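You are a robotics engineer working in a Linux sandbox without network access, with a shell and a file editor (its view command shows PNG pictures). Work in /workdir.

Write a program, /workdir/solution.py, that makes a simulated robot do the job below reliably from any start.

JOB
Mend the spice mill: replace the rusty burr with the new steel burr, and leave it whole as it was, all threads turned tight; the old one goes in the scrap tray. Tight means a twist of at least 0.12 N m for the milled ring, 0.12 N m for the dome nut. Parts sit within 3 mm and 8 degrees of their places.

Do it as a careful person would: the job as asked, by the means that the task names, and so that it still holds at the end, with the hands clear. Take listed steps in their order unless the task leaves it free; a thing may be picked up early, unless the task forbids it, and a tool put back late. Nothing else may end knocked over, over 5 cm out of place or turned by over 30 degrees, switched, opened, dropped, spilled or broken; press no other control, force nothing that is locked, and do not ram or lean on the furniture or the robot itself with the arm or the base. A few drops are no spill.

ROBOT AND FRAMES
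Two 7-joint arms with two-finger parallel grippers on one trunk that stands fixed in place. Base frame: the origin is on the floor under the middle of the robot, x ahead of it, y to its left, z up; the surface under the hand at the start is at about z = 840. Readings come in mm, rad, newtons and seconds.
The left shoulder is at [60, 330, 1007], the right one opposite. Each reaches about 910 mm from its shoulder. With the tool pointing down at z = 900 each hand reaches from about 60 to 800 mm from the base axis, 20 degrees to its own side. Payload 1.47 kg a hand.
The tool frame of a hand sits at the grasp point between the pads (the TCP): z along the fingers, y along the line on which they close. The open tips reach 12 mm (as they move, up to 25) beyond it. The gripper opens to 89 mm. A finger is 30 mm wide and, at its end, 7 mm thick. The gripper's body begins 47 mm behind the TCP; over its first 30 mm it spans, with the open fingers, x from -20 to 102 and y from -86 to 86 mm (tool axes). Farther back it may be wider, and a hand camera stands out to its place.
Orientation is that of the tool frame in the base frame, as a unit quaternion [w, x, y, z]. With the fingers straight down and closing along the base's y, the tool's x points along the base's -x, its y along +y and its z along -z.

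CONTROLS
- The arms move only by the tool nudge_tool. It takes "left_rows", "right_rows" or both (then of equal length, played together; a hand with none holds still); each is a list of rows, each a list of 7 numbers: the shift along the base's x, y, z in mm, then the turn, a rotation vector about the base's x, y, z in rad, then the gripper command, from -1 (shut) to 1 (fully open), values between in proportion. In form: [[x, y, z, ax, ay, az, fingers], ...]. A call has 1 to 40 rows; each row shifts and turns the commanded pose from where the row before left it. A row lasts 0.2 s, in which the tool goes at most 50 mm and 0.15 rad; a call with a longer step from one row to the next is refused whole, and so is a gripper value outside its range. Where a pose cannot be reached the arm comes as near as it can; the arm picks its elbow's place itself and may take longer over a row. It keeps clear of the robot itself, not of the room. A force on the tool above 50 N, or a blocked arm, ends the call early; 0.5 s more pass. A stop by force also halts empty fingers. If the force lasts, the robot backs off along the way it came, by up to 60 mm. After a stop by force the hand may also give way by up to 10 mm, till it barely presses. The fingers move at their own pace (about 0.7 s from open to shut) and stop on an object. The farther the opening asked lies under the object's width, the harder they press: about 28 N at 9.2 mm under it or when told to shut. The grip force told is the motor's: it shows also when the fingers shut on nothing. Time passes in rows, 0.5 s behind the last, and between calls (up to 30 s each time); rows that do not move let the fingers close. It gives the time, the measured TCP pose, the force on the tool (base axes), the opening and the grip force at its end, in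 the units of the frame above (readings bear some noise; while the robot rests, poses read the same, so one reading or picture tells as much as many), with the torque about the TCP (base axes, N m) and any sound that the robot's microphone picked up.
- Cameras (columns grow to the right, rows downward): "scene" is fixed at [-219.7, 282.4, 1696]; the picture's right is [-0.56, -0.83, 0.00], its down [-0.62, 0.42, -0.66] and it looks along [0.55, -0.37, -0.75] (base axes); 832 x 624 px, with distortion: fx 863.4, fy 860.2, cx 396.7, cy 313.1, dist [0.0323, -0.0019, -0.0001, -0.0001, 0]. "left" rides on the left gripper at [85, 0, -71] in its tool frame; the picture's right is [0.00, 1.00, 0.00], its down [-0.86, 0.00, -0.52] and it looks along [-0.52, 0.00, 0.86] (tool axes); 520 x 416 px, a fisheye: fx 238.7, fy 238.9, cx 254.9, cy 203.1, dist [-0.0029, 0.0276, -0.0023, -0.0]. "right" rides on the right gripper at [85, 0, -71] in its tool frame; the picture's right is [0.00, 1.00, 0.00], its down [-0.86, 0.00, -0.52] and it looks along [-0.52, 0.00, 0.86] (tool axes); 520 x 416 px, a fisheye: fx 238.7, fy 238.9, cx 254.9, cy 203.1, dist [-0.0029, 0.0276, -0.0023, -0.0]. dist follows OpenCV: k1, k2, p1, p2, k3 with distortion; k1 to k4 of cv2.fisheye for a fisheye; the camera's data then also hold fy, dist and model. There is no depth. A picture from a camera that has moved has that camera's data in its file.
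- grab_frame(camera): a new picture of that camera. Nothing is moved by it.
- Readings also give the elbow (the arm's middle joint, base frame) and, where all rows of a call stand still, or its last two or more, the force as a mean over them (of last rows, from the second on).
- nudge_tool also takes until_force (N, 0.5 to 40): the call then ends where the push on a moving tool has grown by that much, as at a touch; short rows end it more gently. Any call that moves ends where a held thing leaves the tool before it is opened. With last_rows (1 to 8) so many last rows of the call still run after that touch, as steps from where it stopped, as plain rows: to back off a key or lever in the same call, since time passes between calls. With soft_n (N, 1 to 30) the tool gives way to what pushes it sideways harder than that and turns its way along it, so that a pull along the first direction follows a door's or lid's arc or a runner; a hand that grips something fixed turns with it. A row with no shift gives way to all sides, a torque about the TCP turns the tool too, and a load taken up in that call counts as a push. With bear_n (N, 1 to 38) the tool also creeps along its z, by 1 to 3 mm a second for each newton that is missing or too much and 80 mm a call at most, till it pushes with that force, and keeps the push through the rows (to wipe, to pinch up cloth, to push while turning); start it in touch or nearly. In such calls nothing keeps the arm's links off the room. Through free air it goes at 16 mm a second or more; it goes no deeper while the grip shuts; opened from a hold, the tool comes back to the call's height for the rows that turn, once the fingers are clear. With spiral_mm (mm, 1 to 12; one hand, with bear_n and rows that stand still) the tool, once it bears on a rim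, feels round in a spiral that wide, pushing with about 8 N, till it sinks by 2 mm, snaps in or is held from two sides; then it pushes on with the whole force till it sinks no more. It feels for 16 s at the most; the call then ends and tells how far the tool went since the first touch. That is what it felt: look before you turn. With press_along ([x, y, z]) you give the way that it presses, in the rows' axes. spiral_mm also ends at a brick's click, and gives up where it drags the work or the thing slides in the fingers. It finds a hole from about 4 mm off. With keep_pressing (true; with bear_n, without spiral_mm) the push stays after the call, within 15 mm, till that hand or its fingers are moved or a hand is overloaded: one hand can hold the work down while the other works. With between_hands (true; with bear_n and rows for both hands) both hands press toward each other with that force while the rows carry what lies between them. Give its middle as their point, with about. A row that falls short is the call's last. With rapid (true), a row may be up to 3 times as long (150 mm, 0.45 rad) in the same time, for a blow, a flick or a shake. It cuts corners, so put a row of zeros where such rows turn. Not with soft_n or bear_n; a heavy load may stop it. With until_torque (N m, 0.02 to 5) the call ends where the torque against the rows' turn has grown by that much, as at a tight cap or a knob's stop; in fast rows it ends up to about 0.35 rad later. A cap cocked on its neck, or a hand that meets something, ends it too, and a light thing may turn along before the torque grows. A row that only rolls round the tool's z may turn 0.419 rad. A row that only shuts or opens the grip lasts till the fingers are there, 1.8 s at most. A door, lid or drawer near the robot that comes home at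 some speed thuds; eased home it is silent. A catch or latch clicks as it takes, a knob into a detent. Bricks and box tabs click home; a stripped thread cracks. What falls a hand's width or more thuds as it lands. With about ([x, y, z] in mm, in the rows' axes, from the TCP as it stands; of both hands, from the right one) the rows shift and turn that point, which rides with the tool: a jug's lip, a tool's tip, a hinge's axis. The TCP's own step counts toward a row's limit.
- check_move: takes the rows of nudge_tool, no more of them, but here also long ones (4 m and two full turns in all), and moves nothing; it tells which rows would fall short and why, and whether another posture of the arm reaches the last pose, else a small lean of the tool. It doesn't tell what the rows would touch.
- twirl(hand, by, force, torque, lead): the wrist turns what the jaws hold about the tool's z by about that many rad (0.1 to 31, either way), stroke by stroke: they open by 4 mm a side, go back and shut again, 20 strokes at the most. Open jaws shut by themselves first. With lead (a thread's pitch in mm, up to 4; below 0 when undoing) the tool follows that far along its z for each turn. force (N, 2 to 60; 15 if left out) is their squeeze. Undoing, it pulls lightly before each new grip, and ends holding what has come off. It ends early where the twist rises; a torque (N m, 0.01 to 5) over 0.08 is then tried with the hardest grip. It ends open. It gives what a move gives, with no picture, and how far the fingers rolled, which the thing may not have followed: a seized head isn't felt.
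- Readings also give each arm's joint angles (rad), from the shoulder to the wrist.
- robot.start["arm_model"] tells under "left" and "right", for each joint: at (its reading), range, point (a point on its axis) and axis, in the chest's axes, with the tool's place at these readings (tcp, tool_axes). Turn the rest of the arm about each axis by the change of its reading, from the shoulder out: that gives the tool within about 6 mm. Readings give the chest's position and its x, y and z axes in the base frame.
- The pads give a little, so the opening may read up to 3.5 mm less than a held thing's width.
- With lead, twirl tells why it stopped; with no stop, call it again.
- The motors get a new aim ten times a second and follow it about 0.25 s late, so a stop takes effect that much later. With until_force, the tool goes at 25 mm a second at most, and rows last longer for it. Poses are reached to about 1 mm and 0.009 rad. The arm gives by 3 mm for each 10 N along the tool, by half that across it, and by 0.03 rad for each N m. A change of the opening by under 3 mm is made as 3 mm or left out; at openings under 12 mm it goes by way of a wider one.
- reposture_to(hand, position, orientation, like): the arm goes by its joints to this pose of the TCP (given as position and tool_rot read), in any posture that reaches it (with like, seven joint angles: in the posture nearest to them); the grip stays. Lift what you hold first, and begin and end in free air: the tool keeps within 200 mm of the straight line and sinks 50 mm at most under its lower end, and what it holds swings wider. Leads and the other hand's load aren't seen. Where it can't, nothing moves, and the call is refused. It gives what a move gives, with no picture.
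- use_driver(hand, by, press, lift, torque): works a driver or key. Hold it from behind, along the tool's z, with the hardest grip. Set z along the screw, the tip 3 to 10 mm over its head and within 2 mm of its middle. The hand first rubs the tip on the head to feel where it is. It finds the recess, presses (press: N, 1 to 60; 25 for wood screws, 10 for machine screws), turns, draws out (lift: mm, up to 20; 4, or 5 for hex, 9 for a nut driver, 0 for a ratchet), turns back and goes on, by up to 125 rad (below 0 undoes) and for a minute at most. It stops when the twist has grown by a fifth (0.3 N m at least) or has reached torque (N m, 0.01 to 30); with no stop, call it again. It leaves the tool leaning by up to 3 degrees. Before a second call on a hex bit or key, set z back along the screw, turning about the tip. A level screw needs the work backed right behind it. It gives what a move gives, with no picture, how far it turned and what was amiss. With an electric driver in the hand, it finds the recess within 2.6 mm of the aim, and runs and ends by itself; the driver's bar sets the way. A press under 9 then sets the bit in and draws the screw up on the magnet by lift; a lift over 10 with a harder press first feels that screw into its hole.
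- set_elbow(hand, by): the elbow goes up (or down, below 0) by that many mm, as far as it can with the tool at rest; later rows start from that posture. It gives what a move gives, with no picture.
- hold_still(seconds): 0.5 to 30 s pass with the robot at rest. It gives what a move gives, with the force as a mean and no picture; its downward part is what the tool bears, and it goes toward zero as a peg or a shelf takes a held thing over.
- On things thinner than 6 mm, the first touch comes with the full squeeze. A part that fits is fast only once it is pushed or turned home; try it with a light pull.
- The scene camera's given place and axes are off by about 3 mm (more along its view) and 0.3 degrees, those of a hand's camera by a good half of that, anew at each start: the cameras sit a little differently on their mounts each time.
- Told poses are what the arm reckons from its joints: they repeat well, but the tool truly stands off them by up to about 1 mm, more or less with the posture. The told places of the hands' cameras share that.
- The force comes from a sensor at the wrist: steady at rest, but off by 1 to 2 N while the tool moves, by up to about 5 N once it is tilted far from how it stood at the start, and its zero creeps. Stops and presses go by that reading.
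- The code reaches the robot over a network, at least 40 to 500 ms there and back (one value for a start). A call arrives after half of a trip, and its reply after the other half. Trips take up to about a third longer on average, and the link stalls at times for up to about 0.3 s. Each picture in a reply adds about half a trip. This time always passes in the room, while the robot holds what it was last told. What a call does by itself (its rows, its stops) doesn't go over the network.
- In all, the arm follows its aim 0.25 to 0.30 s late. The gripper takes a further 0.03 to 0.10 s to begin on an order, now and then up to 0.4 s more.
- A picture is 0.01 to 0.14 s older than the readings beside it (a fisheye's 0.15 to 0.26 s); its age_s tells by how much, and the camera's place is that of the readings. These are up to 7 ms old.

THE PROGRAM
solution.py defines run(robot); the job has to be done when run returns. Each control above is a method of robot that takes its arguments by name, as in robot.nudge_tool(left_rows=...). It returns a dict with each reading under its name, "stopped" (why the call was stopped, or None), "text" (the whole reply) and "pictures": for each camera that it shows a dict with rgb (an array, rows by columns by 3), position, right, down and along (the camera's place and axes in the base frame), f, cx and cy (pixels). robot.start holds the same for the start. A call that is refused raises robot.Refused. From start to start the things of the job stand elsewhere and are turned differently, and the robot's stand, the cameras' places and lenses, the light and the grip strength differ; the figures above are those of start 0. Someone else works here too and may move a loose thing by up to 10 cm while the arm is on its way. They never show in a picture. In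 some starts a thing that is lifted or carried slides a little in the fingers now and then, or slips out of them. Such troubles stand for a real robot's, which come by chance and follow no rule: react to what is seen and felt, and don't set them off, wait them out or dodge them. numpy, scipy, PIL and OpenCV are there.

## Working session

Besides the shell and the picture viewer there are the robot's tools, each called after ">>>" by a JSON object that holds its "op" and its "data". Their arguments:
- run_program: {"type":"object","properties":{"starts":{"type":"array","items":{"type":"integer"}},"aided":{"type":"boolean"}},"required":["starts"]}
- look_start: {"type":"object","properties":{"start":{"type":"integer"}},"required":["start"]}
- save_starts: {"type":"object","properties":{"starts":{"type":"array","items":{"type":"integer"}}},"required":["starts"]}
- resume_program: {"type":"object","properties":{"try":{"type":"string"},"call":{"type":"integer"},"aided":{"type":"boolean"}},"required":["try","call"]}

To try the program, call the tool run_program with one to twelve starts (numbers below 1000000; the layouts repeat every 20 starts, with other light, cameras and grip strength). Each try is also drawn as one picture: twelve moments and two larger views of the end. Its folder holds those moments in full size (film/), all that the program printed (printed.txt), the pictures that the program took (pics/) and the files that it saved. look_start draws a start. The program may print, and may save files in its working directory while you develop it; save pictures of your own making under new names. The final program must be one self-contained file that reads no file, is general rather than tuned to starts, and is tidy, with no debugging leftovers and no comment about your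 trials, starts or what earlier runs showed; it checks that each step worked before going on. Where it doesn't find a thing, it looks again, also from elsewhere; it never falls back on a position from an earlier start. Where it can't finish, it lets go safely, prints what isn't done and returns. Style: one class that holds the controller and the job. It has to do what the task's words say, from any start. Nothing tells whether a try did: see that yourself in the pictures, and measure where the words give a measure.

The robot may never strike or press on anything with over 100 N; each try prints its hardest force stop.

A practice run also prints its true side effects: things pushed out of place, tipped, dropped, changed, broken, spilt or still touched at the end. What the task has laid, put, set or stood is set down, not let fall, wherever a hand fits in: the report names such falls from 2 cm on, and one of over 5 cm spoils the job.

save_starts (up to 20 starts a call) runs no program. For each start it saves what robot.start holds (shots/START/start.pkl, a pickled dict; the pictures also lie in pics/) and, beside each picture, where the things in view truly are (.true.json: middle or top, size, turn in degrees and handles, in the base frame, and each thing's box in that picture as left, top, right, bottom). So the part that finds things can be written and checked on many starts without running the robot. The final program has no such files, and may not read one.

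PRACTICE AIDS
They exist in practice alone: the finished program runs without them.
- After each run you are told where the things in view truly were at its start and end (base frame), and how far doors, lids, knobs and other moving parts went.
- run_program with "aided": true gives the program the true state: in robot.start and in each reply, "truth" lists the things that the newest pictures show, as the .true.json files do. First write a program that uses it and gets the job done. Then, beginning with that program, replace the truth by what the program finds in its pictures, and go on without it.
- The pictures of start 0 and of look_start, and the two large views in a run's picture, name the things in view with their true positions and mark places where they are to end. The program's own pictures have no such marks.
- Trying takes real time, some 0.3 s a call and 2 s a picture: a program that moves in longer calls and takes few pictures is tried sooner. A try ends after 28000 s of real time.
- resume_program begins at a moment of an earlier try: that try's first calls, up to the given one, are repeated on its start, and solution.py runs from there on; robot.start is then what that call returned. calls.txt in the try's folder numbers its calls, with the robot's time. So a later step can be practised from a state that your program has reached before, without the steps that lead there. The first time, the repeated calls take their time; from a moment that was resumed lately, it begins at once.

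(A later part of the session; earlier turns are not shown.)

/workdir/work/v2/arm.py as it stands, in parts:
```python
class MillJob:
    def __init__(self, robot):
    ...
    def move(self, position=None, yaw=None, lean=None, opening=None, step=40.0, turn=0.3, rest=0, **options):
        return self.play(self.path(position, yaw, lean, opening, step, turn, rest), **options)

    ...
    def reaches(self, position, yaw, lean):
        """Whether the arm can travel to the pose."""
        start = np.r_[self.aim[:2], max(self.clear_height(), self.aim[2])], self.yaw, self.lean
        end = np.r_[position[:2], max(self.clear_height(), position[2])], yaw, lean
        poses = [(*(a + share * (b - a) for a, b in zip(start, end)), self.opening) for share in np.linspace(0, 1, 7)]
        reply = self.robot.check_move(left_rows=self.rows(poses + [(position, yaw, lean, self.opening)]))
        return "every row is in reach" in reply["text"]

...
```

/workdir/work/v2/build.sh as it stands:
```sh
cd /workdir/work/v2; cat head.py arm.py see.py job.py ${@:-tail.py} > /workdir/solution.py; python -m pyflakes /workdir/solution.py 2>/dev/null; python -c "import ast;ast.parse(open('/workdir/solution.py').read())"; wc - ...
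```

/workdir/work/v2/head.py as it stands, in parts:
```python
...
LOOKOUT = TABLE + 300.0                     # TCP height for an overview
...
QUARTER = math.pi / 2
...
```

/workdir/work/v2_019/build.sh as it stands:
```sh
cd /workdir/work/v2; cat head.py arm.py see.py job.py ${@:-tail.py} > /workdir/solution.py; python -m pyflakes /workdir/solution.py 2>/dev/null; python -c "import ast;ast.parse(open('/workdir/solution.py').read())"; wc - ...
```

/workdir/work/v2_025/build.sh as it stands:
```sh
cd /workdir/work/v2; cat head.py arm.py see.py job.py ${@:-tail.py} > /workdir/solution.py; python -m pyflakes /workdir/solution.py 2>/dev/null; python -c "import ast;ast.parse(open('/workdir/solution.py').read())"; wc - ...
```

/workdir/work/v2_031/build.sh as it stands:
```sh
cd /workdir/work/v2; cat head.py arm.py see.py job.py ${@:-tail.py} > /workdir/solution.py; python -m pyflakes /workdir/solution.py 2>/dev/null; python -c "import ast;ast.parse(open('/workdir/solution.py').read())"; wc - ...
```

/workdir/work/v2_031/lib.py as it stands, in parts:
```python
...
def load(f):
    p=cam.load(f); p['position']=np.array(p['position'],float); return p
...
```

View /workdir/work/ends_035.png

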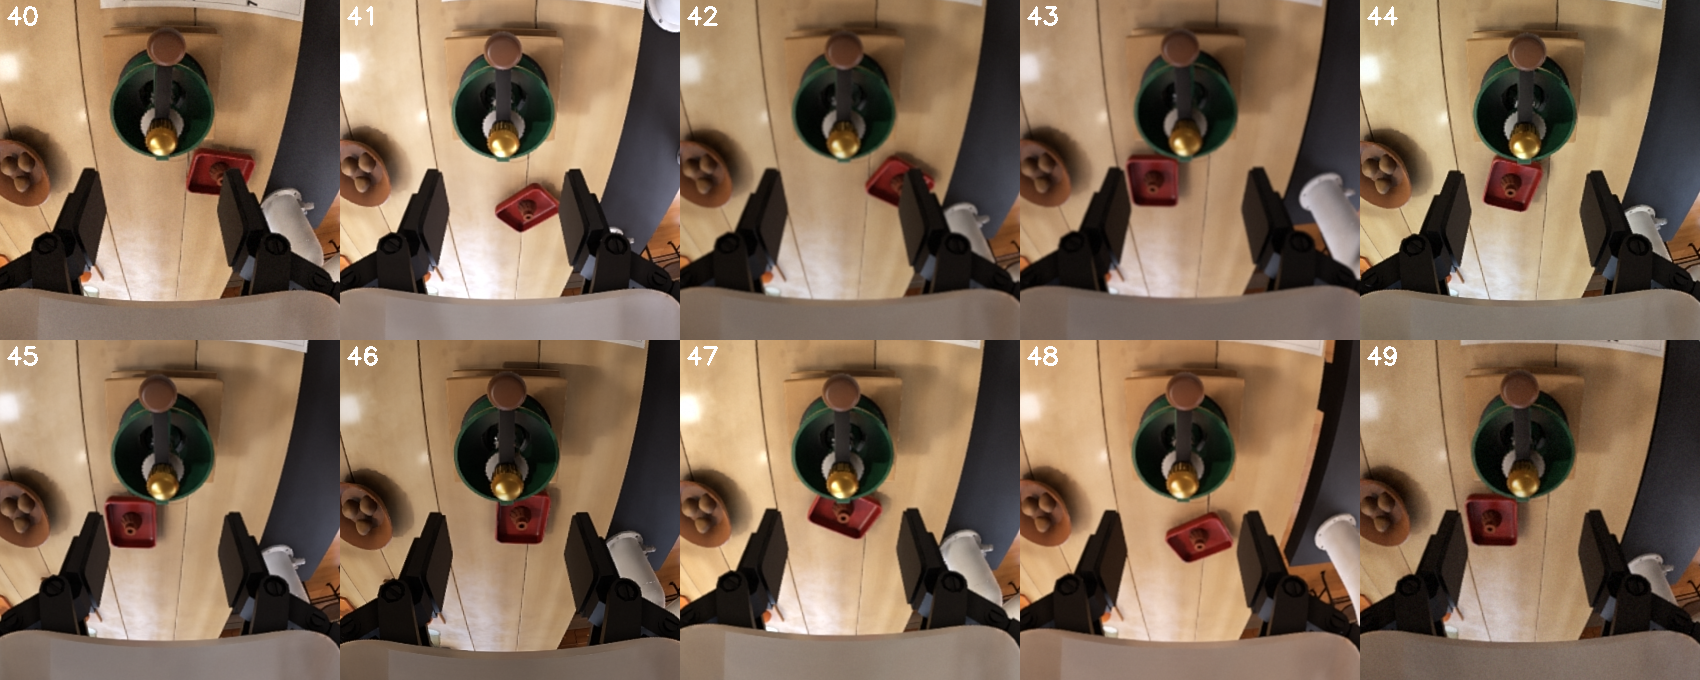

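View /workdir/runs/035_start40/film.png

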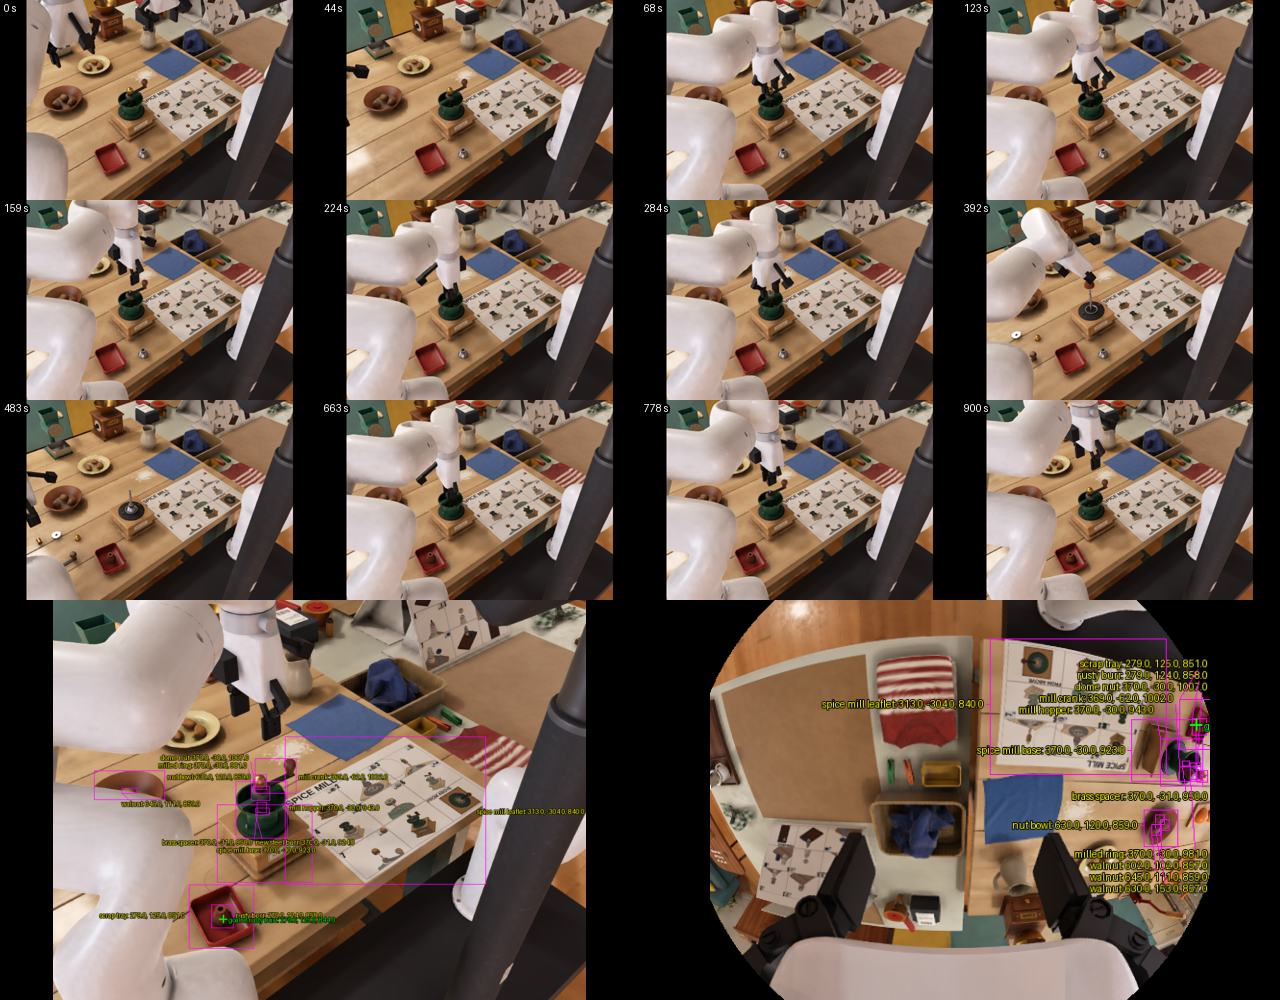

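>>> {"op": "run_program", "data": {"starts": [50,51,52,53,54,55,56,57,58,59]}}

```text
start 50: the program ran to its end; ended at 37 s after 23 calls; force stops 0; side effects: none; picture: runs/036_start50/film.png
truly, at the start (base frame, mm): new steel burr middle [331.0, 52.0, 854.0], turned 102.0 degrees; brass spacer middle [420.0, -80.0, 950.0], turned -90.0 degrees; mill hopper middle [420.0, -80.0, 943.0], turned -90.0 degrees; mill crank middle [420.0, -113.0, 1002.0], turned -90.0 degrees; milled ring middle [420.0, -80.0, 981.0], turned -90.0 degrees; dome nut middle [420.0, -80.0, 1007.0], turned -90.0 degrees; rusty burr middle [420.0, -80.0, 924.0], turned -90.0 degrees; scrap top [470.0, 90.0, 844.0], turned -90.0 degrees; spice mill base middle [420.0, -80.0, 923.0], turned -90.0 degrees; scrap tray middle [470.0, 90.0, 851.0], turned -90.0 degrees; spice mill leaflet middle [370.0, -375.0, 840.0], turned -90.0 degrees; walnut middle [652.0, 52.0, 857.0], turned -166.0 degrees; walnut middle [680.0, 103.0, 857.0], turned 86.0 degrees
truly, at the end (base frame, mm): new steel burr middle [331.0, 52.0, 854.0], turned 102.0 degrees; brass spacer middle [420.0, -80.0, 950.0], turned -90.0 degrees; mill hopper middle [420.0, -80.0, 943.0], turned -90.0 degrees; mill crank middle [420.0, -113.0, 1002.0], turned -90.0 degrees; milled ring middle [420.0, -80.0, 981.0], turned -90.0 degrees; dome nut middle [420.0, -80.0, 1007.0], turned -90.0 degrees; rusty burr middle [420.0, -80.0, 924.0], turned -90.0 degrees; scrap top [470.0, 90.0, 844.0], turned -90.0 degrees; spice mill base middle [420.0, -80.0, 923.0], turned -90.0 degrees; scrap tray middle [470.0, 90.0, 851.0], turned -90.0 degrees; walnut middle [652.0, 52.0, 857.0], turned -166.0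 degrees; spice mill leaflet middle [370.0, -375.0, 840.0], turned -90.0 degrees; nut bowl middle [680.0, 70.0, 859.0], turned 90.0 degrees; walnut middle [695.0, 61.0, 859.0], turned -31.0 degrees; walnut middle [680.0, 103.0, 857.0], turned 86.0 degrees
Stopped, as the arm is hindered on its way. Not done: find the mill, the tray and the steel burr; take off the dome nut; set the camera by the spindle; take off the crank; take off the milled ring; take off the hopper; take off the brass spacer; put the rusty burr in the scrap tray; fit the steel burr; fit the brass spacer; fit the hopper; fit the milled ring; fit the crank; fit the dome nut.

start 51: the program ran to its end; ended at 881 s after 459 calls; force stops 0; side effects: none; picture: runs/036_start51/film.png
truly, at the start (base frame, mm): new steel burr middle [310.0, 32.0, 854.0], turned -99.0 degrees; brass spacer middle [370.0, -80.0, 950.0], turned -90.0 degrees; mill hopper middle [370.0, -80.0, 943.0], turned -90.0 degrees; mill crank middle [370.0, -112.0, 1002.0], turned -90.0 degrees; milled ring middle [370.0, -80.0, 981.0], turned -90.0 degrees; dome nut middle [370.0, -80.0, 1007.0], turned -90.0 degrees; rusty burr middle [370.0, -80.0, 924.0], turned -90.0 degrees; scrap top [420.0, 90.0, 844.0], turned -90.0 degrees; scrap tray middle [420.0, 90.0, 851.0], turned -90.0 degrees; spice mill base middle [370.0, -80.0, 923.0], turned -90.0 degrees; walnut middle [602.0, 52.0, 857.0], turned -166.0 degrees; walnut middle [630.0, 104.0, 857.0], turned 86.0 degrees; spice mill leaflet middle [319.0, -372.0, 840.0], turned -92.0 degrees; nut bowl middle [630.0, 70.0, 859.0], turned 90.0 degrees; walnut middle [645.0, 62.0, 859.0], turned -31.0 degrees; orange half middle [600.0, 335.0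, 871.0], turned 90.0 degrees
truly, at the end (base frame, mm): new steel burr middle [370.0, -80.0, 924.0], turned -100.0 degrees; brass spacer middle [370.0, -80.0, 950.0], turned -82.0 degrees; mill hopper middle [370.0, -80.0, 943.0], turned -90.0 degrees; mill crank middle [372.0, -112.0, 1002.0], turned -88.0 degrees; milled ring middle [370.0, -80.0, 981.0], turned 148.0 degrees; dome nut middle [370.0, -80.0, 1007.0], turned 152.0 degrees; rusty burr middle [420.0, 92.0, 858.0], turned -96.0 degrees; scrap top [420.0, 90.0, 844.0], turned -90.0 degrees; spice mill base middle [370.0, -80.0, 923.0], turned -90.0 degrees; scrap tray middle [420.0, 90.0, 851.0], turned -90.0 degrees; walnut middle [602.0, 52.0, 857.0], turned -166.0 degrees; nut bowl middle [630.0, 70.0, 859.0], turned 90.0 degrees; walnut middle [645.0, 62.0, 859.0], turned -31.0 degrees; spice mill leaflet middle [319.0, -372.0, 840.0], turned -92.0 degrees; walnut middle [630.0, 104.0, 857.0], turned 86.0 degrees
The milled ring withstands a twist of 0.29 N m.
The dome nut withstands a twist of 0.21 N m.
The mill is whole again with the steel burr; the rusty burr is in the scrap tray.

start 52: the program ran to its end; ended at 806 s after 436 calls; force stops 0; side effects: none; picture: runs/036_start52/film.png
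truly, at the start (base frame, mm): new steel burr middle [265.0, -54.0, 854.0], turned 180.0 degrees; brass spacer middle [370.0, -80.0, 950.0], turned -90.0 degrees; mill hopper middle [370.0, -80.0, 943.0], turned -90.0 degrees; mill crank middle [370.0, -112.0, 1002.0], turned -90.0 degrees; milled ring middle [370.0, -80.0, 981.0], turned -90.0 degrees; dome nut middle [370.0, -80.0, 1007.0], turned -90.0 degrees; rusty burr middle [370.0, -80.0, 924.0], turned -90.0 degrees; scrap top [420.0, 90.0, 844.0], turned -90.0 degrees; scrap tray middle [420.0, 90.0, 851.0], turned -90.0 degrees; spice mill base middle [370.0, -80.0, 923.0], turned -90.0 degrees; walnut middle [602.0, 52.0, 857.0], turned -166.0 degrees; walnut middle [630.0, 104.0, 857.0], turned 86.0 degrees; nut bowl middle [630.0, 70.0, 859.0], turned 90.0 degrees; walnut middle [645.0, 62.0, 859.0], turned -31.0 degrees; spice mill leaflet middle [318.0, -377.0, 840.0], turned -89.0 degrees
truly, at the end (base frame, mm): new steel burr middle [371.0, -79.0, 924.0], turned 89.0 degrees; brass spacer middle [371.0, -78.0, 950.0], turned -88.0 degrees; mill hopper middle [372.0, -79.0, 943.0], turned -89.0 degrees; mill crank middle [372.0, -111.0, 1002.0], turned -90.0 degrees; milled ring middle [371.0, -78.0, 981.0], turned 148.0 degrees; dome nut middle [371.0, -78.0, 1007.0], turned 144.0 degrees; rusty burr middle [421.0, 89.0, 858.0], turned -88.0 degrees; scrap top [420.0, 90.0, 844.0], turned -90.0 degrees; spice mill base middle [371.0, -78.0, 923.0], turned -89.0 degrees; scrap tray middle [420.0, 90.0, 851.0], turned -90.0 degrees; walnut middle [602.0, 52.0, 857.0], turned -166.0 degrees; nut bowl middle [630.0, 70.0, 859.0], turned 90.0 degrees; walnut middle [645.0, 62.0, 859.0], turned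 -31.0 degrees; walnut middle [630.0, 104.0, 857.0], turned 86.0 degrees; spice mill leaflet middle [318.0, -377.0, 840.0], turned -89.0 degrees
The milled ring withstands a twist of 0.31 N m.
The dome nut withstands a twist of 0.15 N m.
The mill is whole again with the steel burr; the rusty burr is in the scrap tray.

start 53: the program ran to its end; ended at 699 s after 374 calls; force stops 0; side effects: none; picture: runs/036_start53/film.png
truly, at the start (base frame, mm): new steel burr middle [291.0, 219.0, 854.0], turned -46.0 degrees; brass spacer middle [370.0, -30.0, 950.0], turned -90.0 degrees; mill hopper middle [370.0, -30.0, 943.0], turned -90.0 degrees; mill crank middle [370.0, -63.0, 1002.0], turned -90.0 degrees; milled ring middle [370.0, -30.0, 981.0], turned -90.0 degrees; dome nut middle [370.0, -30.0, 1007.0], turned -90.0 degrees; rusty burr middle [370.0, -30.0, 924.0], turned -90.0 degrees; scrap top [420.0, 140.0, 844.0], turned -90.0 degrees; spice mill base middle [370.0, -30.0, 923.0], turned -90.0 degrees; scrap tray middle [420.0, 140.0, 851.0], turned -90.0 degrees; spice mill leaflet middle [320.0, -325.0, 840.0], turned -90.0 degrees
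truly, at the end (base frame, mm): new steel burr middle [369.0, -30.0, 924.0], turned -55.0 degrees; brass spacer middle [370.0, -30.0, 950.0], turned -99.0 degrees; mill hopper middle [369.0, -30.0, 943.0], turned -90.0 degrees; mill crank middle [300.0, 339.0, 856.0], turned -89.0 degrees; milled ring middle [420.0, 330.0, 845.0], turned 11.0 degrees; dome nut middle [370.0, 263.0, 850.0], turned 14.0 degrees; rusty burr middle [420.0, 139.0, 858.0], turned -90.0 degrees; scrap top [420.0, 140.0, 844.0], turned -90.0 degrees; spice mill base middle [370.0, -30.0, 923.0], turned -90.0 degrees; scrap tray middle [420.0, 140.0, 851.0], turned -90.0 degrees; walnut middle [602.0, 102.0, 857.0], turned -166.0 degrees; nut bowl middle [630.0, 120.0, 859.0], turned 90.0 degrees; walnut middle [645.0, 111.0, 859.0], turned -31.0 degrees; spice mill leaflet middle [320.0, -325.0, 840.0], turned -90.0 degrees; walnut middle [630.0, 153.0, 857.0], turned 86.0 degrees
Stopped, as the hopper does not get to its place. Not done: fit the hopper; fit the milled ring; fit the crank; fit the dome nut.

start 54: the program ran to its end; ended at 555 s after 262 calls; force stops 0; side effects: none; picture: runs/036_start54/film.png
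truly, at the start (base frame, mm): new steel burr middle [282.0, 71.0, 854.0], turned -115.0 degrees; brass spacer middle [370.0, -180.0, 950.0], turned -90.0 degrees; mill hopper middle [370.0, -180.0, 943.0], turned -90.0 degrees; mill crank middle [370.0, -212.0, 1002.0], turned -90.0 degrees; milled ring middle [370.0, -180.0, 981.0], turned -90.0 degrees; dome nut middle [370.0, -180.0, 1007.0], turned -90.0 degrees; rusty burr middle [370.0, -180.0, 924.0], turned -90.0 degrees; scrap top [420.0, -10.0, 844.0], turned -90.0 degrees; spice mill base middle [370.0, -180.0, 923.0], turned -90.0 degrees; scrap tray middle [420.0, -10.0, 851.0], turned -90.0 degrees
truly, at the end (base frame, mm): new steel burr middle [371.0, -177.0, 924.0], turned -120.0 degrees; brass spacer middle [443.0, 101.0, 851.0], turned -87.0 degrees; mill hopper middle [382.0, 291.0, 873.0], turned -88.0 degrees; mill crank middle [304.0, 179.0, 856.0], turned -86.0 degrees; milled ring middle [391.0, 172.0, 845.0], turned -47.0 degrees; dome nut middle [364.0, 97.0, 850.0], turned -48.0 degrees; rusty burr middle [419.0, -11.0, 858.0], turned -88.0 degrees; scrap top [420.0, -10.0, 844.0], turned -90.0 degrees; spice mill base middle [372.0, -177.0, 923.0], turned -87.0 degrees; scrap tray middle [420.0, -10.0, 851.0], turned -90.0 degrees; walnut middle [602.0, -48.0, 857.0], turned -166.0 degrees; spice mill leaflet middle [320.0, -475.0, 840.0], turned -90.0 degrees; nut bowl middle [630.0, -30.0, 859.0], turned 90.0 degrees; walnut middle [645.0, -38.0, 859.0], turned -31.0 degrees; walnut middle [630.0, 4.0, 857.0], turned 86.0 degrees
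Stopped, as the arm is hindered on its way. Not done: fit the steel burr; fit the brass spacer; fit the hopper; fit the milled ring; fit the crank; fit the dome nut.

start 55: the program ran to its end; ended at 869 s after 459 calls; force stops 0; side effects: none; picture: runs/036_start55/film.png
truly, at the start (base frame, mm): new steel burr middle [315.0, 139.0, 854.0], turned 39.0 degrees; brass spacer middle [370.0, -130.0, 950.0], turned -90.0 degrees; mill hopper middle [370.0, -130.0, 943.0], turned -90.0 degrees; mill crank middle [370.0, -162.0, 1002.0], turned -90.0 degrees; milled ring middle [370.0, -130.0, 981.0], turned -90.0 degrees; dome nut middle [370.0, -130.0, 1007.0], turned -90.0 degrees; rusty burr middle [370.0, -130.0, 924.0], turned -90.0 degrees; scrap top [420.0, 40.0, 844.0], turned -90.0 degrees; scrap tray middle [420.0, 40.0, 851.0], turned -90.0 degrees; spice mill base middle [370.0, -130.0, 923.0], turned -90.0 degrees; walnut middle [602.0, 2.0, 857.0], turned -166.0 degrees; walnut middle [630.0, 54.0, 857.0], turned 86.0 degrees; nut bowl middle [630.0, 20.0, 859.0], turned 90.0 degrees; walnut middle [645.0, 12.0, 859.0], turned -31.0 degrees; orange half middle [600.0, 285.0, 871.0], turned 90.0 degrees
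truly, at the end (base frame, mm): new steel burr middle [371.0, -130.0, 924.0], turned 34.0 degrees; brass spacer middle [371.0, -130.0, 950.0], turned -89.0 degrees; mill hopper middle [371.0, -130.0, 943.0], turned -90.0 degrees; mill crank middle [369.0, -162.0, 1002.0], turned -92.0 degrees; milled ring middle [370.0, -130.0, 981.0], turned 113.0 degrees; dome nut middle [370.0, -130.0, 1007.0], turned 111.0 degrees; rusty burr middle [419.0, 41.0, 858.0], turned -90.0 degrees; scrap top [420.0, 40.0, 844.0], turned -90.0 degrees; spice mill base middle [370.0, -130.0, 923.0], turned -90.0 degrees; scrap tray middle [420.0, 40.0, 851.0], turned -90.0 degrees; walnut middle [602.0, 2.0, 857.0], turned -166.0 degrees; nut bowl middle [630.0, 20.0, 859.0], turned 90.0 degrees; walnut middle [645.0, 12.0, 859.0], turned -31.0 degrees; spice mill leaflet middle [320.0, -425.0, 840.0], turned -90.0 degrees; walnut middle [630.0, 54.0, 857.0], turned 86.0 degrees
Taking it again, as the steel burr slipped out of the fingers.
The milled ring withstands a twist of 0.23 N m.
The dome nut withstands a twist of 0.20 N m.
The mill is whole again with the steel burr; the rusty burr is in the scrap tray.

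start 56: the program ran to its end; ended at 973 s after 455 calls; force stops 0; side effects: none; picture: runs/036_start56/film.png
truly, at the start (base frame, mm): new steel burr middle [389.0, -198.0, 855.0], turned -144.0 degrees; brass spacer middle [370.0, -80.0, 950.0], turned -90.0 degrees; mill hopper middle [370.0, -80.0, 943.0], turned -90.0 degrees; mill crank middle [370.0, -112.0, 1002.0], turned -90.0 degrees; milled ring middle [370.0, -80.0, 981.0], turned -90.0 degrees; dome nut middle [370.0, -80.0, 1007.0], turned -90.0 degrees; rusty burr middle [370.0, -80.0, 924.0], turned -90.0 degrees; scrap top [420.0, 90.0, 844.0], turned -90.0 degrees; spice mill base middle [370.0, -80.0, 923.0], turned -90.0 degrees; scrap tray middle [420.0, 90.0, 851.0], turned -90.0 degrees; spice mill leaflet middle [320.0, -375.0, 840.0], turned -90.0 degrees; walnut middle [602.0, 52.0, 857.0], turned -166.0 degrees; walnut middle [630.0, 104.0, 857.0], turned 86.0 degrees; nut bowl middle [630.0, 70.0, 859.0], turned 90.0 degrees; walnut middle [645.0, 62.0, 859.0], turned -31.0 degrees
truly, at the end (base frame, mm): new steel burr middle [370.0, -80.0, 924.0], turned 125.0 degrees; brass spacer middle [371.0, -80.0, 950.0], turned -90.0 degrees; mill hopper middle [370.0, -80.0, 943.0], turned -90.0 degrees; mill crank middle [371.0, -112.0, 1002.0], turned -89.0 degrees; milled ring middle [370.0, -80.0, 981.0], turned 147.0 degrees; dome nut middle [370.0, -80.0, 1007.0], turned 148.0 degrees; rusty burr middle [420.0, 89.0, 858.0], turned -90.0 degrees; scrap top [420.0, 90.0, 844.0], turned -90.0 degrees; spice mill base middle [370.0, -80.0, 923.0], turned -90.0 degrees; scrap tray middle [420.0, 90.0, 851.0], turned -90.0 degrees; walnut middle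 [602.0, 52.0, 857.0], turned -166.0 degrees; nut bowl middle [630.0, 70.0, 859.0], turned 90.0 degrees; walnut middle [645.0, 62.0, 859.0], turned -31.0 degrees; spice mill leaflet middle [320.0, -375.0, 840.0], turned -90.0 degrees; walnut middle [630.0, 104.0, 857.0], turned 86.0 degrees
The milled ring withstands a twist of 0.19 N m.
The dome nut withstands a twist of 0.18 N m.
The mill is whole again with the steel burr; the rusty burr is in the scrap tray.

start 57: the program ran to its end; ended at 942 s after 482 calls; force stops 0; side effects: none; picture: runs/036_start57/film.png
truly, at the start (base frame, mm): new steel burr middle [323.0, -187.0, 855.0], turned 69.0 degrees; brass spacer middle [370.0, -80.0, 950.0], turned -90.0 degrees; mill hopper middle [370.0, -80.0, 943.0], turned -90.0 degrees; mill crank middle [370.0, -112.0, 1002.0], turned -90.0 degrees; milled ring middle [370.0, -80.0, 981.0], turned -90.0 degrees; dome nut middle [370.0, -80.0, 1007.0], turned -90.0 degrees; rusty burr middle [370.0, -80.0, 924.0], turned -90.0 degrees; scrap top [390.0, 63.0, 844.0], turned -86.0 degrees; spice mill base middle [370.0, -80.0, 923.0], turned -90.0 degrees; scrap tray middle [390.0, 63.0, 851.0], turned -86.0 degrees; walnut middle [602.0, 52.0, 857.0], turned -166.0 degrees; spice mill leaflet middle [320.0, -375.0, 840.0], turned -90.0 degrees; nut bowl middle [630.0, 70.0, 859.0], turned 90.0 degrees; walnut middle [630.0, 104.0, 857.0], turned 86.0 degrees
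truly, at the end (base frame, mm): new steel burr middle [370.0, -81.0, 924.0], turned -21.0 degrees; brass spacer middle [370.0, -81.0, 950.0], turned -90.0 degrees; mill hopper middle [370.0, -80.0, 943.0], turned -90.0 degrees; mill crank middle [372.0, -112.0, 1002.0], turned -88.0 degrees; milled ring middle [370.0, -80.0, 981.0], turned 149.0 degrees; dome nut middle [370.0, -80.0, 1007.0], turned 138.0 degrees; rusty burr middle [389.0, 62.0, 858.0], turned -90.0 degrees; scrap top [390.0, 63.0, 844.0], turned -86.0 degrees; spice mill base middle [370.0, -80.0, 923.0], turned -90.0 degrees; scrap tray middle [390.0, 63.0, 851.0], turned -86.0 degrees; walnut middle [602.0, 52.0, 857.0], turned -166.0 degrees; nut bowl middle [630.0, 70.0, 859.0], turned 90.0 degrees; walnut middle [645.0, 62.0, 859.0], turned -31.0 degrees; spice mill leaflet middle [320.0, -375.0, 840.0], turned -90.0 degrees; walnut middle [630.0, 104.0, 857.0], turned 86.0 degrees
The milled ring withstands a twist of 0.22 N m.
The dome nut withstands a twist of 0.16 N m.
The mill is whole again with the steel burr; the rusty burr is in the scrap tray.

start 58: the program ran to its end; ended at 917 s after 443 calls; force stops 0; side effects: none; picture: runs/036_start58/film.png
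truly, at the start (base frame, mm): new steel burr middle [347.0, 45.0, 854.0], turned 140.0 degrees; brass spacer middle [470.0, 20.0, 950.0], turned -90.0 degrees; mill hopper middle [470.0, 20.0, 943.0], turned -90.0 degrees; mill crank middle [470.0, -12.0, 1002.0], turned -90.0 degrees; milled ring middle [470.0, 20.0, 981.0], turned -90.0 degrees; dome nut middle [470.0, 20.0, 1007.0], turned -90.0 degrees; rusty burr middle [470.0, 20.0, 924.0], turned -90.0 degrees; scrap top [446.0, 238.0, 844.0], turned 4.0 degrees; spice mill base middle [470.0, 20.0, 923.0], turned -90.0 degrees; scrap tray middle [446.0, 238.0, 851.0], turned 4.0 degrees; spice mill leaflet middle [420.0, -275.0, 840.0], turned -90.0 degrees
truly, at the end (base frame, mm): new steel burr middle [470.0, 20.0, 924.0], turned 125.0 degrees; brass spacer middle [470.0, 20.0, 950.0], turned -90.0 degrees; mill hopper middle [470.0, 20.0, 943.0], turned -90.0 degrees; mill crank middle [470.0, -12.0, 1002.0], turned -90.0 degrees; milled ring middle [470.0, 20.0, 981.0], turned 158.0 degrees; dome nut middle [470.0, 20.0, 1007.0], turned 168.0 degrees; rusty burr middle [445.0, 238.0, 858.0], turned -90.0 degrees; scrap top [446.0, 238.0, 844.0], turned 4.0 degrees; spice mill base middle [470.0, 20.0, 923.0], turned -90.0 degrees; scrap tray middle [446.0, 238.0, 851.0], turned 4.0 degrees; walnut middle [702.0, 152.0, 857.0], turned -166.0 degrees; nut bowl middle [730.0, 170.0, 859.0], turned 90.0 degrees; walnut middle [745.0, 162.0, 859.0], turned -31.0 degrees; spice mill leaflet middle [420.0, -275.0, 840.0], turned -90.0 degrees; walnut middle [730.0, 204.0, 857.0], turned 86.0 degrees
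The milled ring withstands a twist of 0.36 N m.
The dome nut withstands a twist of 0.17 N m.
The mill is whole again with the steel burr; the rusty burr is in the scrap tray.

start 59: the program ran to its end; ended at 1029 s after 495 calls; force stops 0; side effects: none; picture: runs/036_start59/film.png
truly, at the start (base frame, mm): new steel burr middle [316.0, -61.0, 854.0], turned -125.0 degrees; brass spacer middle [370.0, -180.0, 950.0], turned -90.0 degrees; mill hopper middle [370.0, -180.0, 943.0], turned -90.0 degrees; mill crank middle [370.0, -212.0, 1002.0], turned -90.0 degrees; milled ring middle [370.0, -180.0, 981.0], turned -90.0 degrees; dome nut middle [370.0, -180.0, 1007.0], turned -90.0 degrees; rusty burr middle [370.0, -180.0, 924.0], turned -90.0 degrees; scrap top [420.0, -10.0, 844.0], turned -90.0 degrees; spice mill base middle [370.0, -180.0, 923.0], turned -90.0 degrees; scrap tray middle [420.0, -10.0, 851.0], turned -90.0 degrees; spice mill leaflet middle [313.0, -470.0, 840.0], turned -89.0 degrees; walnut middle [602.0, -48.0, 857.0], turned -166.0 degrees
truly, at the end (base frame, mm): new steel burr middle [373.0, -174.0, 924.0], turned -124.0 degrees; brass spacer middle [372.0, -174.0, 950.0], turned -126.0 degrees; mill hopper middle [373.0, -174.0, 943.0], turned -84.0 degrees; mill crank middle [372.0, -206.0, 1002.0], turned -91.0 degrees; milled ring middle [373.0, -174.0, 981.0], turned -60.0 degrees; dome nut middle [373.0, -174.0, 1007.0], turned -167.0 degrees; rusty burr middle [420.0, -10.0, 858.0], turned -83.0 degrees; scrap top [420.0, -10.0, 844.0], turned -90.0 degrees; spice mill base middle [373.0, -174.0, 923.0], turned -84.0 degrees; scrap tray middle [420.0, -10.0, 851.0], turned -90.0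 degrees; walnut middle [602.0, -48.0, 857.0], turned -166.0 degrees; spice mill leaflet middle [313.0, -470.0, 840.0], turned -89.0 degrees; nut bowl middle [630.0, -30.0, 859.0], turned 90.0 degrees; walnut middle [645.0, -38.0, 859.0], turned -31.0 degrees; walnut middle [630.0, 4.0, 857.0], turned 86.0 degrees
The milled ring withstands a twist of 0.24 N m.
The dome nut withstands a twist of 0.21 N m.
The mill is whole again with the steel burr; the rusty burr is in the scrap tray.
```

```bash
cd /workdir/runs; cp /workdir/solution.py /workdir/work/solution_036.py; ls 036_start50 036_start50/pics; cat 036_start50/calls.txt; python - <<'EOF'
import json,glob
for f in sorted(glob.glob('/workdir/runs/036_start50/pics/*_left.json')):
    d=json.load(open(f)); print(f.split('/')[-1],d['position'],d['right'],d['along'])
EOF
tail -25 036_start54/calls.txt
```

```text
036_start50:
calls.txt
film
film.png
pics
printed.txt
solution.py

036_start50/pics:
000_left.json
000_left.png
000_right.json
000_right.png
000_scene.json
000_scene.png
005_left.json
005_left.png
010_left.json
010_left.png
016_left.json
016_left.png
021_left.json
021_left.png
1 3.0 s nudge_tool
2 11.3 s nudge_tool
3 12.4 s nudge_tool
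4 12.7 s grab_frame
5 16.9 s check_move
6 19.9 s nudge_tool
7 21.1 s nudge_tool
8 21.3 s grab_frame
9 22.3 s check_move
10 28.3 s nudge_tool
11 29.6 s nudge_tool
12 29.9 s grab_frame
13 30.3 s check_move
14 30.6 s check_move
15 30.9 s check_move
16 32.2 s nudge_tool
17 32.5 s grab_frame
18 32.9 s check_move
19 33.2 s check_move
20 33.4 s check_move
21 34.6 s nudge_tool
22 35.8 s nudge_tool
23 36.7 s nudge_tool
000_left.json [277.7, 148.9, 1236.7] [-0.0006, 1.0, -0.0009] [0.5181, -0.0005, -0.8553]
005_left.json [419.9, -164.9, 1146.7] [-1.0, -0.0024, -0.0048] [0.0029, 0.5157, -0.8568]
010_left.json [421.3, 2.2, 1146.6] [1.0, 0.0015, -0.0009] [0.0, -0.5185, -0.8551]
016_left.json [401.4, -254.7, 1208.7] [-1.0, -0.0037, -0.0048] [0.0022, 0.513, -0.8584]
021_left.json [401.4, -254.8, 1208.7] [-1.0, -0.0036, -0.0048] [0.0022, 0.513, -0.8584]
238 490.9 s nudge_tool
239 492.6 s nudge_tool
240 494.0 s nudge_tool
241 494.4 s grab_frame
242 495.0 s check_move
243 497.0 s nudge_tool
244 498.7 s nudge_tool
245 500.6 s nudge_tool
246 501.8 s nudge_tool
247 504.1 s nudge_tool
248 505.6 s nudge_tool
249 507.1 s nudge_tool
250 509.4 s nudge_tool
251 512.5 s nudge_tool
252 513.7 s nudge_tool
253 515.5 s nudge_tool
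254 516.6 s nudge_tool
255 517.7 s nudge_tool
256 525.5 s nudge_tool
257 545.5 s nudge_tool
258 546.6 s nudge_tool
259 548.5 s nudge_tool
260 550.9 s nudge_tool
261 552.4 s nudge_tool
262 554.3 s nudge_tool
```

View /workdir/runs/036_start50/film.png

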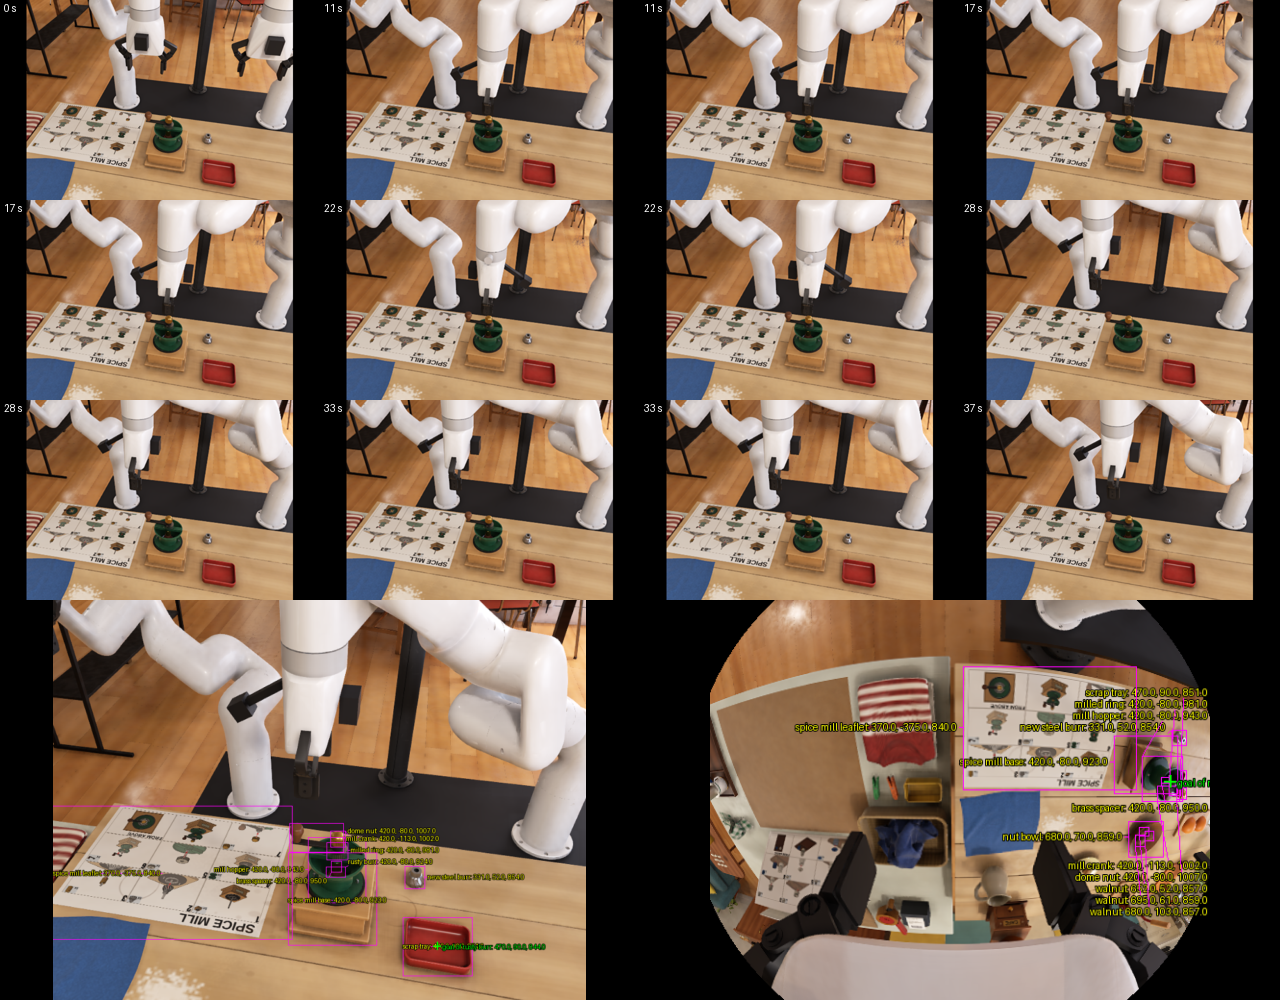

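```bash
cd /workdir/work/v2; cat > e6.py <<'EOF'

def run(robot):
    job = MillJob.__new__(MillJob)
    r = robot.hold_still(seconds=0.5)
    class R: pass
    rr = R(); rr.start = r; job.__init__(rr); job.robot = robot
    print(r['left_joint angles'], r['left_position'], r['left_elbow'], job.yaw)
    m = robot.start.get('arm_model')
    if m: print([j['range'] for j in m['left']['joints']] if 'joints' in m['left'] else m['left'])
    orig = robot.check_move
    class W:
        def check_move(s, **k):
            rep = orig(**k); print('   ', rep['text'][:600].replace('\n', ' | ')); return rep
    job.robot = W()
    for p, yaw in (((400, 50), QUARTER), ((400, 50), math.pi), ((400, 270), QUARTER), ((510, 50), QUARTER), ((310, 50), QUARTER)):
        print(p, yaw); job.reaches(np.r_[p, LOOKOUT], yaw, 0)
    job.robot = robot
    for p in ((510, 50), (400, 50)):
        job.move(np.r_[p, LOOKOUT], QUARTER, 0); print(job.state['text'][:700].replace('\n', ' | '))
EOF
sh build.sh e6.py; python - <<'EOF'
import pickle
d=pickle.load(open('/workdir/shots/10/start.pkl','rb'))
print(d['left_joint angles'],d['left_position'])
m=d['arm_model']['left']; print({k:(v if k!='joints' else [j['range'] for j in v]) for k,v in m.items()} if isinstance(m,dict) else m)
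for s in range(20):
    d=pickle.load(open(f'/workdir/shots/{s}/start.pkl','rb')); print(s,d['left_joint angles'],d['left_position'],d['chest position'])
EOF
```

```text
1025 /workdir/solution.py
[1.005, -0.211, -0.332, 1.47, -0.073, 1.869, -2.482] [372.0, 121.7, 1232.6]
{'at': [1.00601, -0.21136, -0.33179, 1.46887, -0.07383, 1.86995, -2.48168], 'range': [[-3.05433, 3.05433], [-2.02458, 2.05949], [-3.05433, 3.05433], [-0.05236, 3.15905], [-3.05433, 3.05433], [-1.65806, 3.10669], [-3.05433, 3.05433]], 'point': [[60.0, 330.0, 0.0], [60.0, 330.0, 0.0], [27.1, 381.9, 286.5], [67.5, 350.1, 296.9], [311.2, 168.1, 472.4], [311.2, 168.1, 472.4], [371.6, 121.6, 375.6]], 'axis': [[0.0, 0.0, -1.0], [0.8447, 0.5353, 0.0], [0.1123, -0.1773, -0.9777], [0.6281, 0.7751, -0.0684], [-0.7545, 0.5853, -0.2969], [0.6124, 0.7905, 0.0021], [-0.0031, -0.0002, 1.0]], 'slides': [False, False, False, False, False, False, False], 'tcp': [372.0, 121.6, 225.8], 'tool_axes': [[-1.0, -0.0007, -0.0031], [-0.0007, 1.0, 0.0002], [0.0031, 0.0002, -1.0]]}
0 [1.185, -0.398, -0.457, 1.682, -0.176, 1.813, -2.426] [358.5, 157.8, 1205.6] [0.1, -0.2, 1007.0]
1 [0.602, -0.038, 0.117, 1.419, 0.003, 1.759, -2.423] [389.6, 39.5, 1195.6] [-0.1, 0.0, 1007.1]
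2 [0.59, -0.122, 0.044, 1.415, 0.005, 1.85, -2.506] [381.2, 91.5, 1225.9] [0.0, -0.0, 1007.0]
3 [1.312, -0.642, -0.513, 1.902, -0.307, 1.805, -2.327] [335.6, 202.2, 1173.9] [-0.1, 0.0, 1007.0]
4 [0.777, -0.272, -0.131, 1.794, -0.038, 1.618, -2.494] [376.5, 107.3, 1149.9] [0.0, -0.0, 1007.0]
5 [1.306, -0.475, -0.525, 1.747, -0.239, 1.806, -2.368] [353.9, 167.8, 1194.8] [-0.1, 0.1, 1007.1]
6 [1.239, -0.326, -0.503, 1.492, -0.166, 1.934, -2.442] [358.1, 158.5, 1245.0] [-0.2, -0.0, 1007.0]
7 [0.972, -0.436, -0.323, 1.799, -0.136, 1.756, -2.487] [352.7, 170.6, 1185.5] [-0.1, 0.1, 1007.0]
8 [1.169, -0.536, -0.44, 1.791, -0.227, 1.836, -2.417] [339.2, 195.6, 1199.2] [0.1, -0.2, 1006.8]
9 [0.66, -0.25, 0.089, 1.47, 0.023, 1.92, -2.388] [309.5, 84.0, 1247.3] [-0.1, -0.1, 1007.0]
10 [1.005, -0.211, -0.332, 1.47, -0.073, 1.869, -2.482] [372.0, 121.7, 1232.6] [-0.1, 0.1, 1007.1]
11 [0.721, -0.192, -0.059, 1.672, -0.01, 1.658, -2.48] [383.2, 83.4, 1166.8] [-0.2, -0.1, 1006.8]
12 [0.604, -0.134, 0.03, 1.442, 0.003, 1.834, -2.506] [380.4, 92.5, 1221.8] [-0.0, -0.0, 1007.0]
13 [1.185, -0.384, -0.459, 1.588, -0.176, 1.897, -2.442] [353.3, 168.9, 1231.3] [-0.0, -0.1, 1007.0]
14 [0.637, -0.115, 0.042, 1.534, 0.007, 1.724, -2.459] [386.4, 64.5, 1185.8] [0.0, 0.0, 1007.0]
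15 [0.956, -0.286, -0.278, 1.808, -0.077, 1.609, -2.452] [376.6, 107.3, 1146.1] [0.0, 0.0, 1006.9]
16 [0.649, -0.147, -0.026, 1.422, -0.003, 1.868, -2.519] [377.5, 103.7, 1231.4] [0.0, 0.1, 1007.0]
17 [0.586, -0.15, 0.058, 1.536, 0.009, 1.752, -2.492] [383.1, 82.0, 1196.6] [0.2, -0.1, 1006.9]
18 [1.161, -0.595, -0.426, 1.799, -0.25, 1.887, -2.417] [326.4, 217.3, 1206.9] [0.1, -0.1, 1007.2]
19 [0.791, -0.206, 0.061, 1.66, 0.014, 1.689, -2.292] [318.8, 27.0, 1174.3] [-0.1, -0.1, 1007.1]
```

>>> {"op": "resume_program", "data": {"try": "036_start50", "call": 12, "aided": true}}

```text
start 50: the program ran to its end; ended at 35 s after 8 calls; force stops 0; side effects: none; picture: runs/037_start50/film.png
truly, at the start (base frame, mm): new steel burr middle [331.0, 52.0, 854.0], turned 102.0 degrees; brass spacer middle [420.0, -80.0, 950.0], turned -90.0 degrees; mill hopper middle [420.0, -80.0, 943.0], turned -90.0 degrees; mill crank middle [420.0, -113.0, 1002.0], turned -90.0 degrees; milled ring middle [420.0, -80.0, 981.0], turned -90.0 degrees; dome nut middle [420.0, -80.0, 1007.0], turned -90.0 degrees; rusty burr middle [420.0, -80.0, 924.0], turned -90.0 degrees; scrap top [470.0, 90.0, 844.0], turned -90.0 degrees; spice mill base middle [420.0, -80.0, 923.0], turned -90.0 degrees; scrap tray middle [470.0, 90.0, 851.0], turned -90.0 degrees; spice mill leaflet middle [370.0, -375.0, 840.0], turned -90.0 degrees; walnut middle [652.0, 52.0, 857.0], turned -166.0 degrees; walnut middle [680.0, 103.0, 857.0], turned 86.0 degrees
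truly, at the end (base frame, mm): new steel burr middle [331.0, 52.0, 854.0], turned 102.0 degrees; brass spacer middle [420.0, -80.0, 950.0], turned -90.0 degrees; mill hopper middle [420.0, -80.0, 943.0], turned -90.0 degrees; mill crank middle [420.0, -113.0, 1002.0], turned -90.0 degrees; milled ring middle [420.0, -80.0, 981.0], turned -90.0 degrees; dome nut middle [420.0, -80.0, 1007.0], turned -90.0 degrees; rusty burr middle [420.0, -80.0, 924.0], turned -90.0 degrees; scrap top [470.0, 90.0, 844.0], turned -90.0 degrees; spice mill base middle [420.0, -80.0, 923.0], turned -90.0 degrees; scrap tray middle [470.0, 90.0, 851.0], turned -90.0 degrees; walnut middle [652.0, 52.0, 857.0], turned -166.0 degrees; spice mill leaflet middle [370.0, -375.0, 840.0], turned -90.0 degrees; nut bowl middle [680.0, 70.0, 859.0], turned 90.0 degrees; walnut middle [695.0, 61.0, 859.0], turned -31.0 degrees; walnut middle [680.0, 103.0, 857.0], turned 86.0 degrees
376
{'at': [1.19747, -0.42778, -0.46722, 1.82317, -0.18972, 1.70257, -2.39983], 'range': [[-3.05433, 3.05433], [-2.02458, 2.05949], [-3.05433, 3.05433], [-0.05236, 3.15905], [-3.05433, 3.05433], [-1.65806, 3.10669], [-3.05433, 3.05433]], 'point': [[60.0, 330.0, 0.0], [60.0, 330.0, 0.0], [15.7, 443.2, 266.6], [53.2, 412.1, 286.0], [306.0, 200.3, 406.6], [306.0, 200.3, 406.6], [362.1, 148.9, 309.6]], 'axis': [[0.0, 0.0, -1.0], [0.9311, 0.3647, 0.0], [0.1513, -0.3863, -0.9099], [0.6818, 0.7073, -0.1869], [-0.7309, 0.6697, -0.1316], [0.6756, 0.7373, 0.0], [-0.0001, 0.0002, 1.0]], 'slides': [False, False, False, False, False, False, False], 'tcp': [362.1, 148.9, 159.8], 'tool_axes': [[-1.0, 0.0, -0.0001], [0.0, 1.0, -0.0002], [0.0001, -0.0002, -1.0]]}
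(400, 50) 1.5707963267948966
    every row is in reach
(400, 50) 3.141592653589793
    every row is in reach
(400, 270) 1.5707963267948966
    every row is in reach
(510, 50) 1.5707963267948966
    every row is in reach
(310, 50) 1.5707963267948966
    every row is in reach
clock: 33.9 | left_position: [433.5, -109.5, 1141.2] | left_tool_rot: [-0.002, -0.707, 0.707, 0.003] | left_force: [-0.2, 0.0, -0.2] | left_torque: [0.0, -0.03, -0.01] | left_width: 88.9 | left_grasp_force: 0.1 | left_joint angles: [0.846, 1.0, -0.185, -0.073, 0.199, 2.222, -0.703] | left_elbow: [249.0, 131.0, 1122.1] | left hand out of reach, approached as far as the arm can: row 3 (row 3: joint 4 at its end (1 is at the shoulder); short by 36.0 mm and 0.0 rad) | right_position: [329.9, -579.3, 1229.5] | right_tool_rot: [0.0, 0.0, 1.0, 0.0] | right_force: [-0.4, -0.1, 0.1] | right_torque: [0.01, -0.06, 0.01] | right_width: 88.9 | right_grasp_force: 0.0 | right_joint angles: [1.377, -1.023, -0.7, 1.388, -0.951, 2.398, -2.9
clock: 34.9 | left_position: [430.4, -110.8, 1141.8] | left_tool_rot: [0.001, -0.707, 0.707, 0.008] | left_force: [-0.3, 0.0, 0.1] | left_torque: [-0.01, -0.04, 0.01] | left_width: 88.9 | left_grasp_force: 0.0 | left_joint angles: [0.857, 0.986, -0.19, -0.051, 0.195, 2.22, -0.702] | left_elbow: [246.0, 129.9, 1125.9] | left hand out of reach, approached as far as the arm can: row 1 (row 1: joint 4 at its end (1 is at the shoulder); short by 33.0 mm and 0.0 rad) | right_position: [329.7, -579.4, 1229.5] | right_tool_rot: [0.0, 0.0, 1.0, 0.0] | right_force: [-0.4, 0.0, 0.1] | right_torque: [0.01, -0.05, 0.0] | right_width: 88.9 | right_grasp_force: 0.0 | right_joint angles: [1.375, -1.023, -0.7, 1.388, -0.951, 2.4, -2.979] | r
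```

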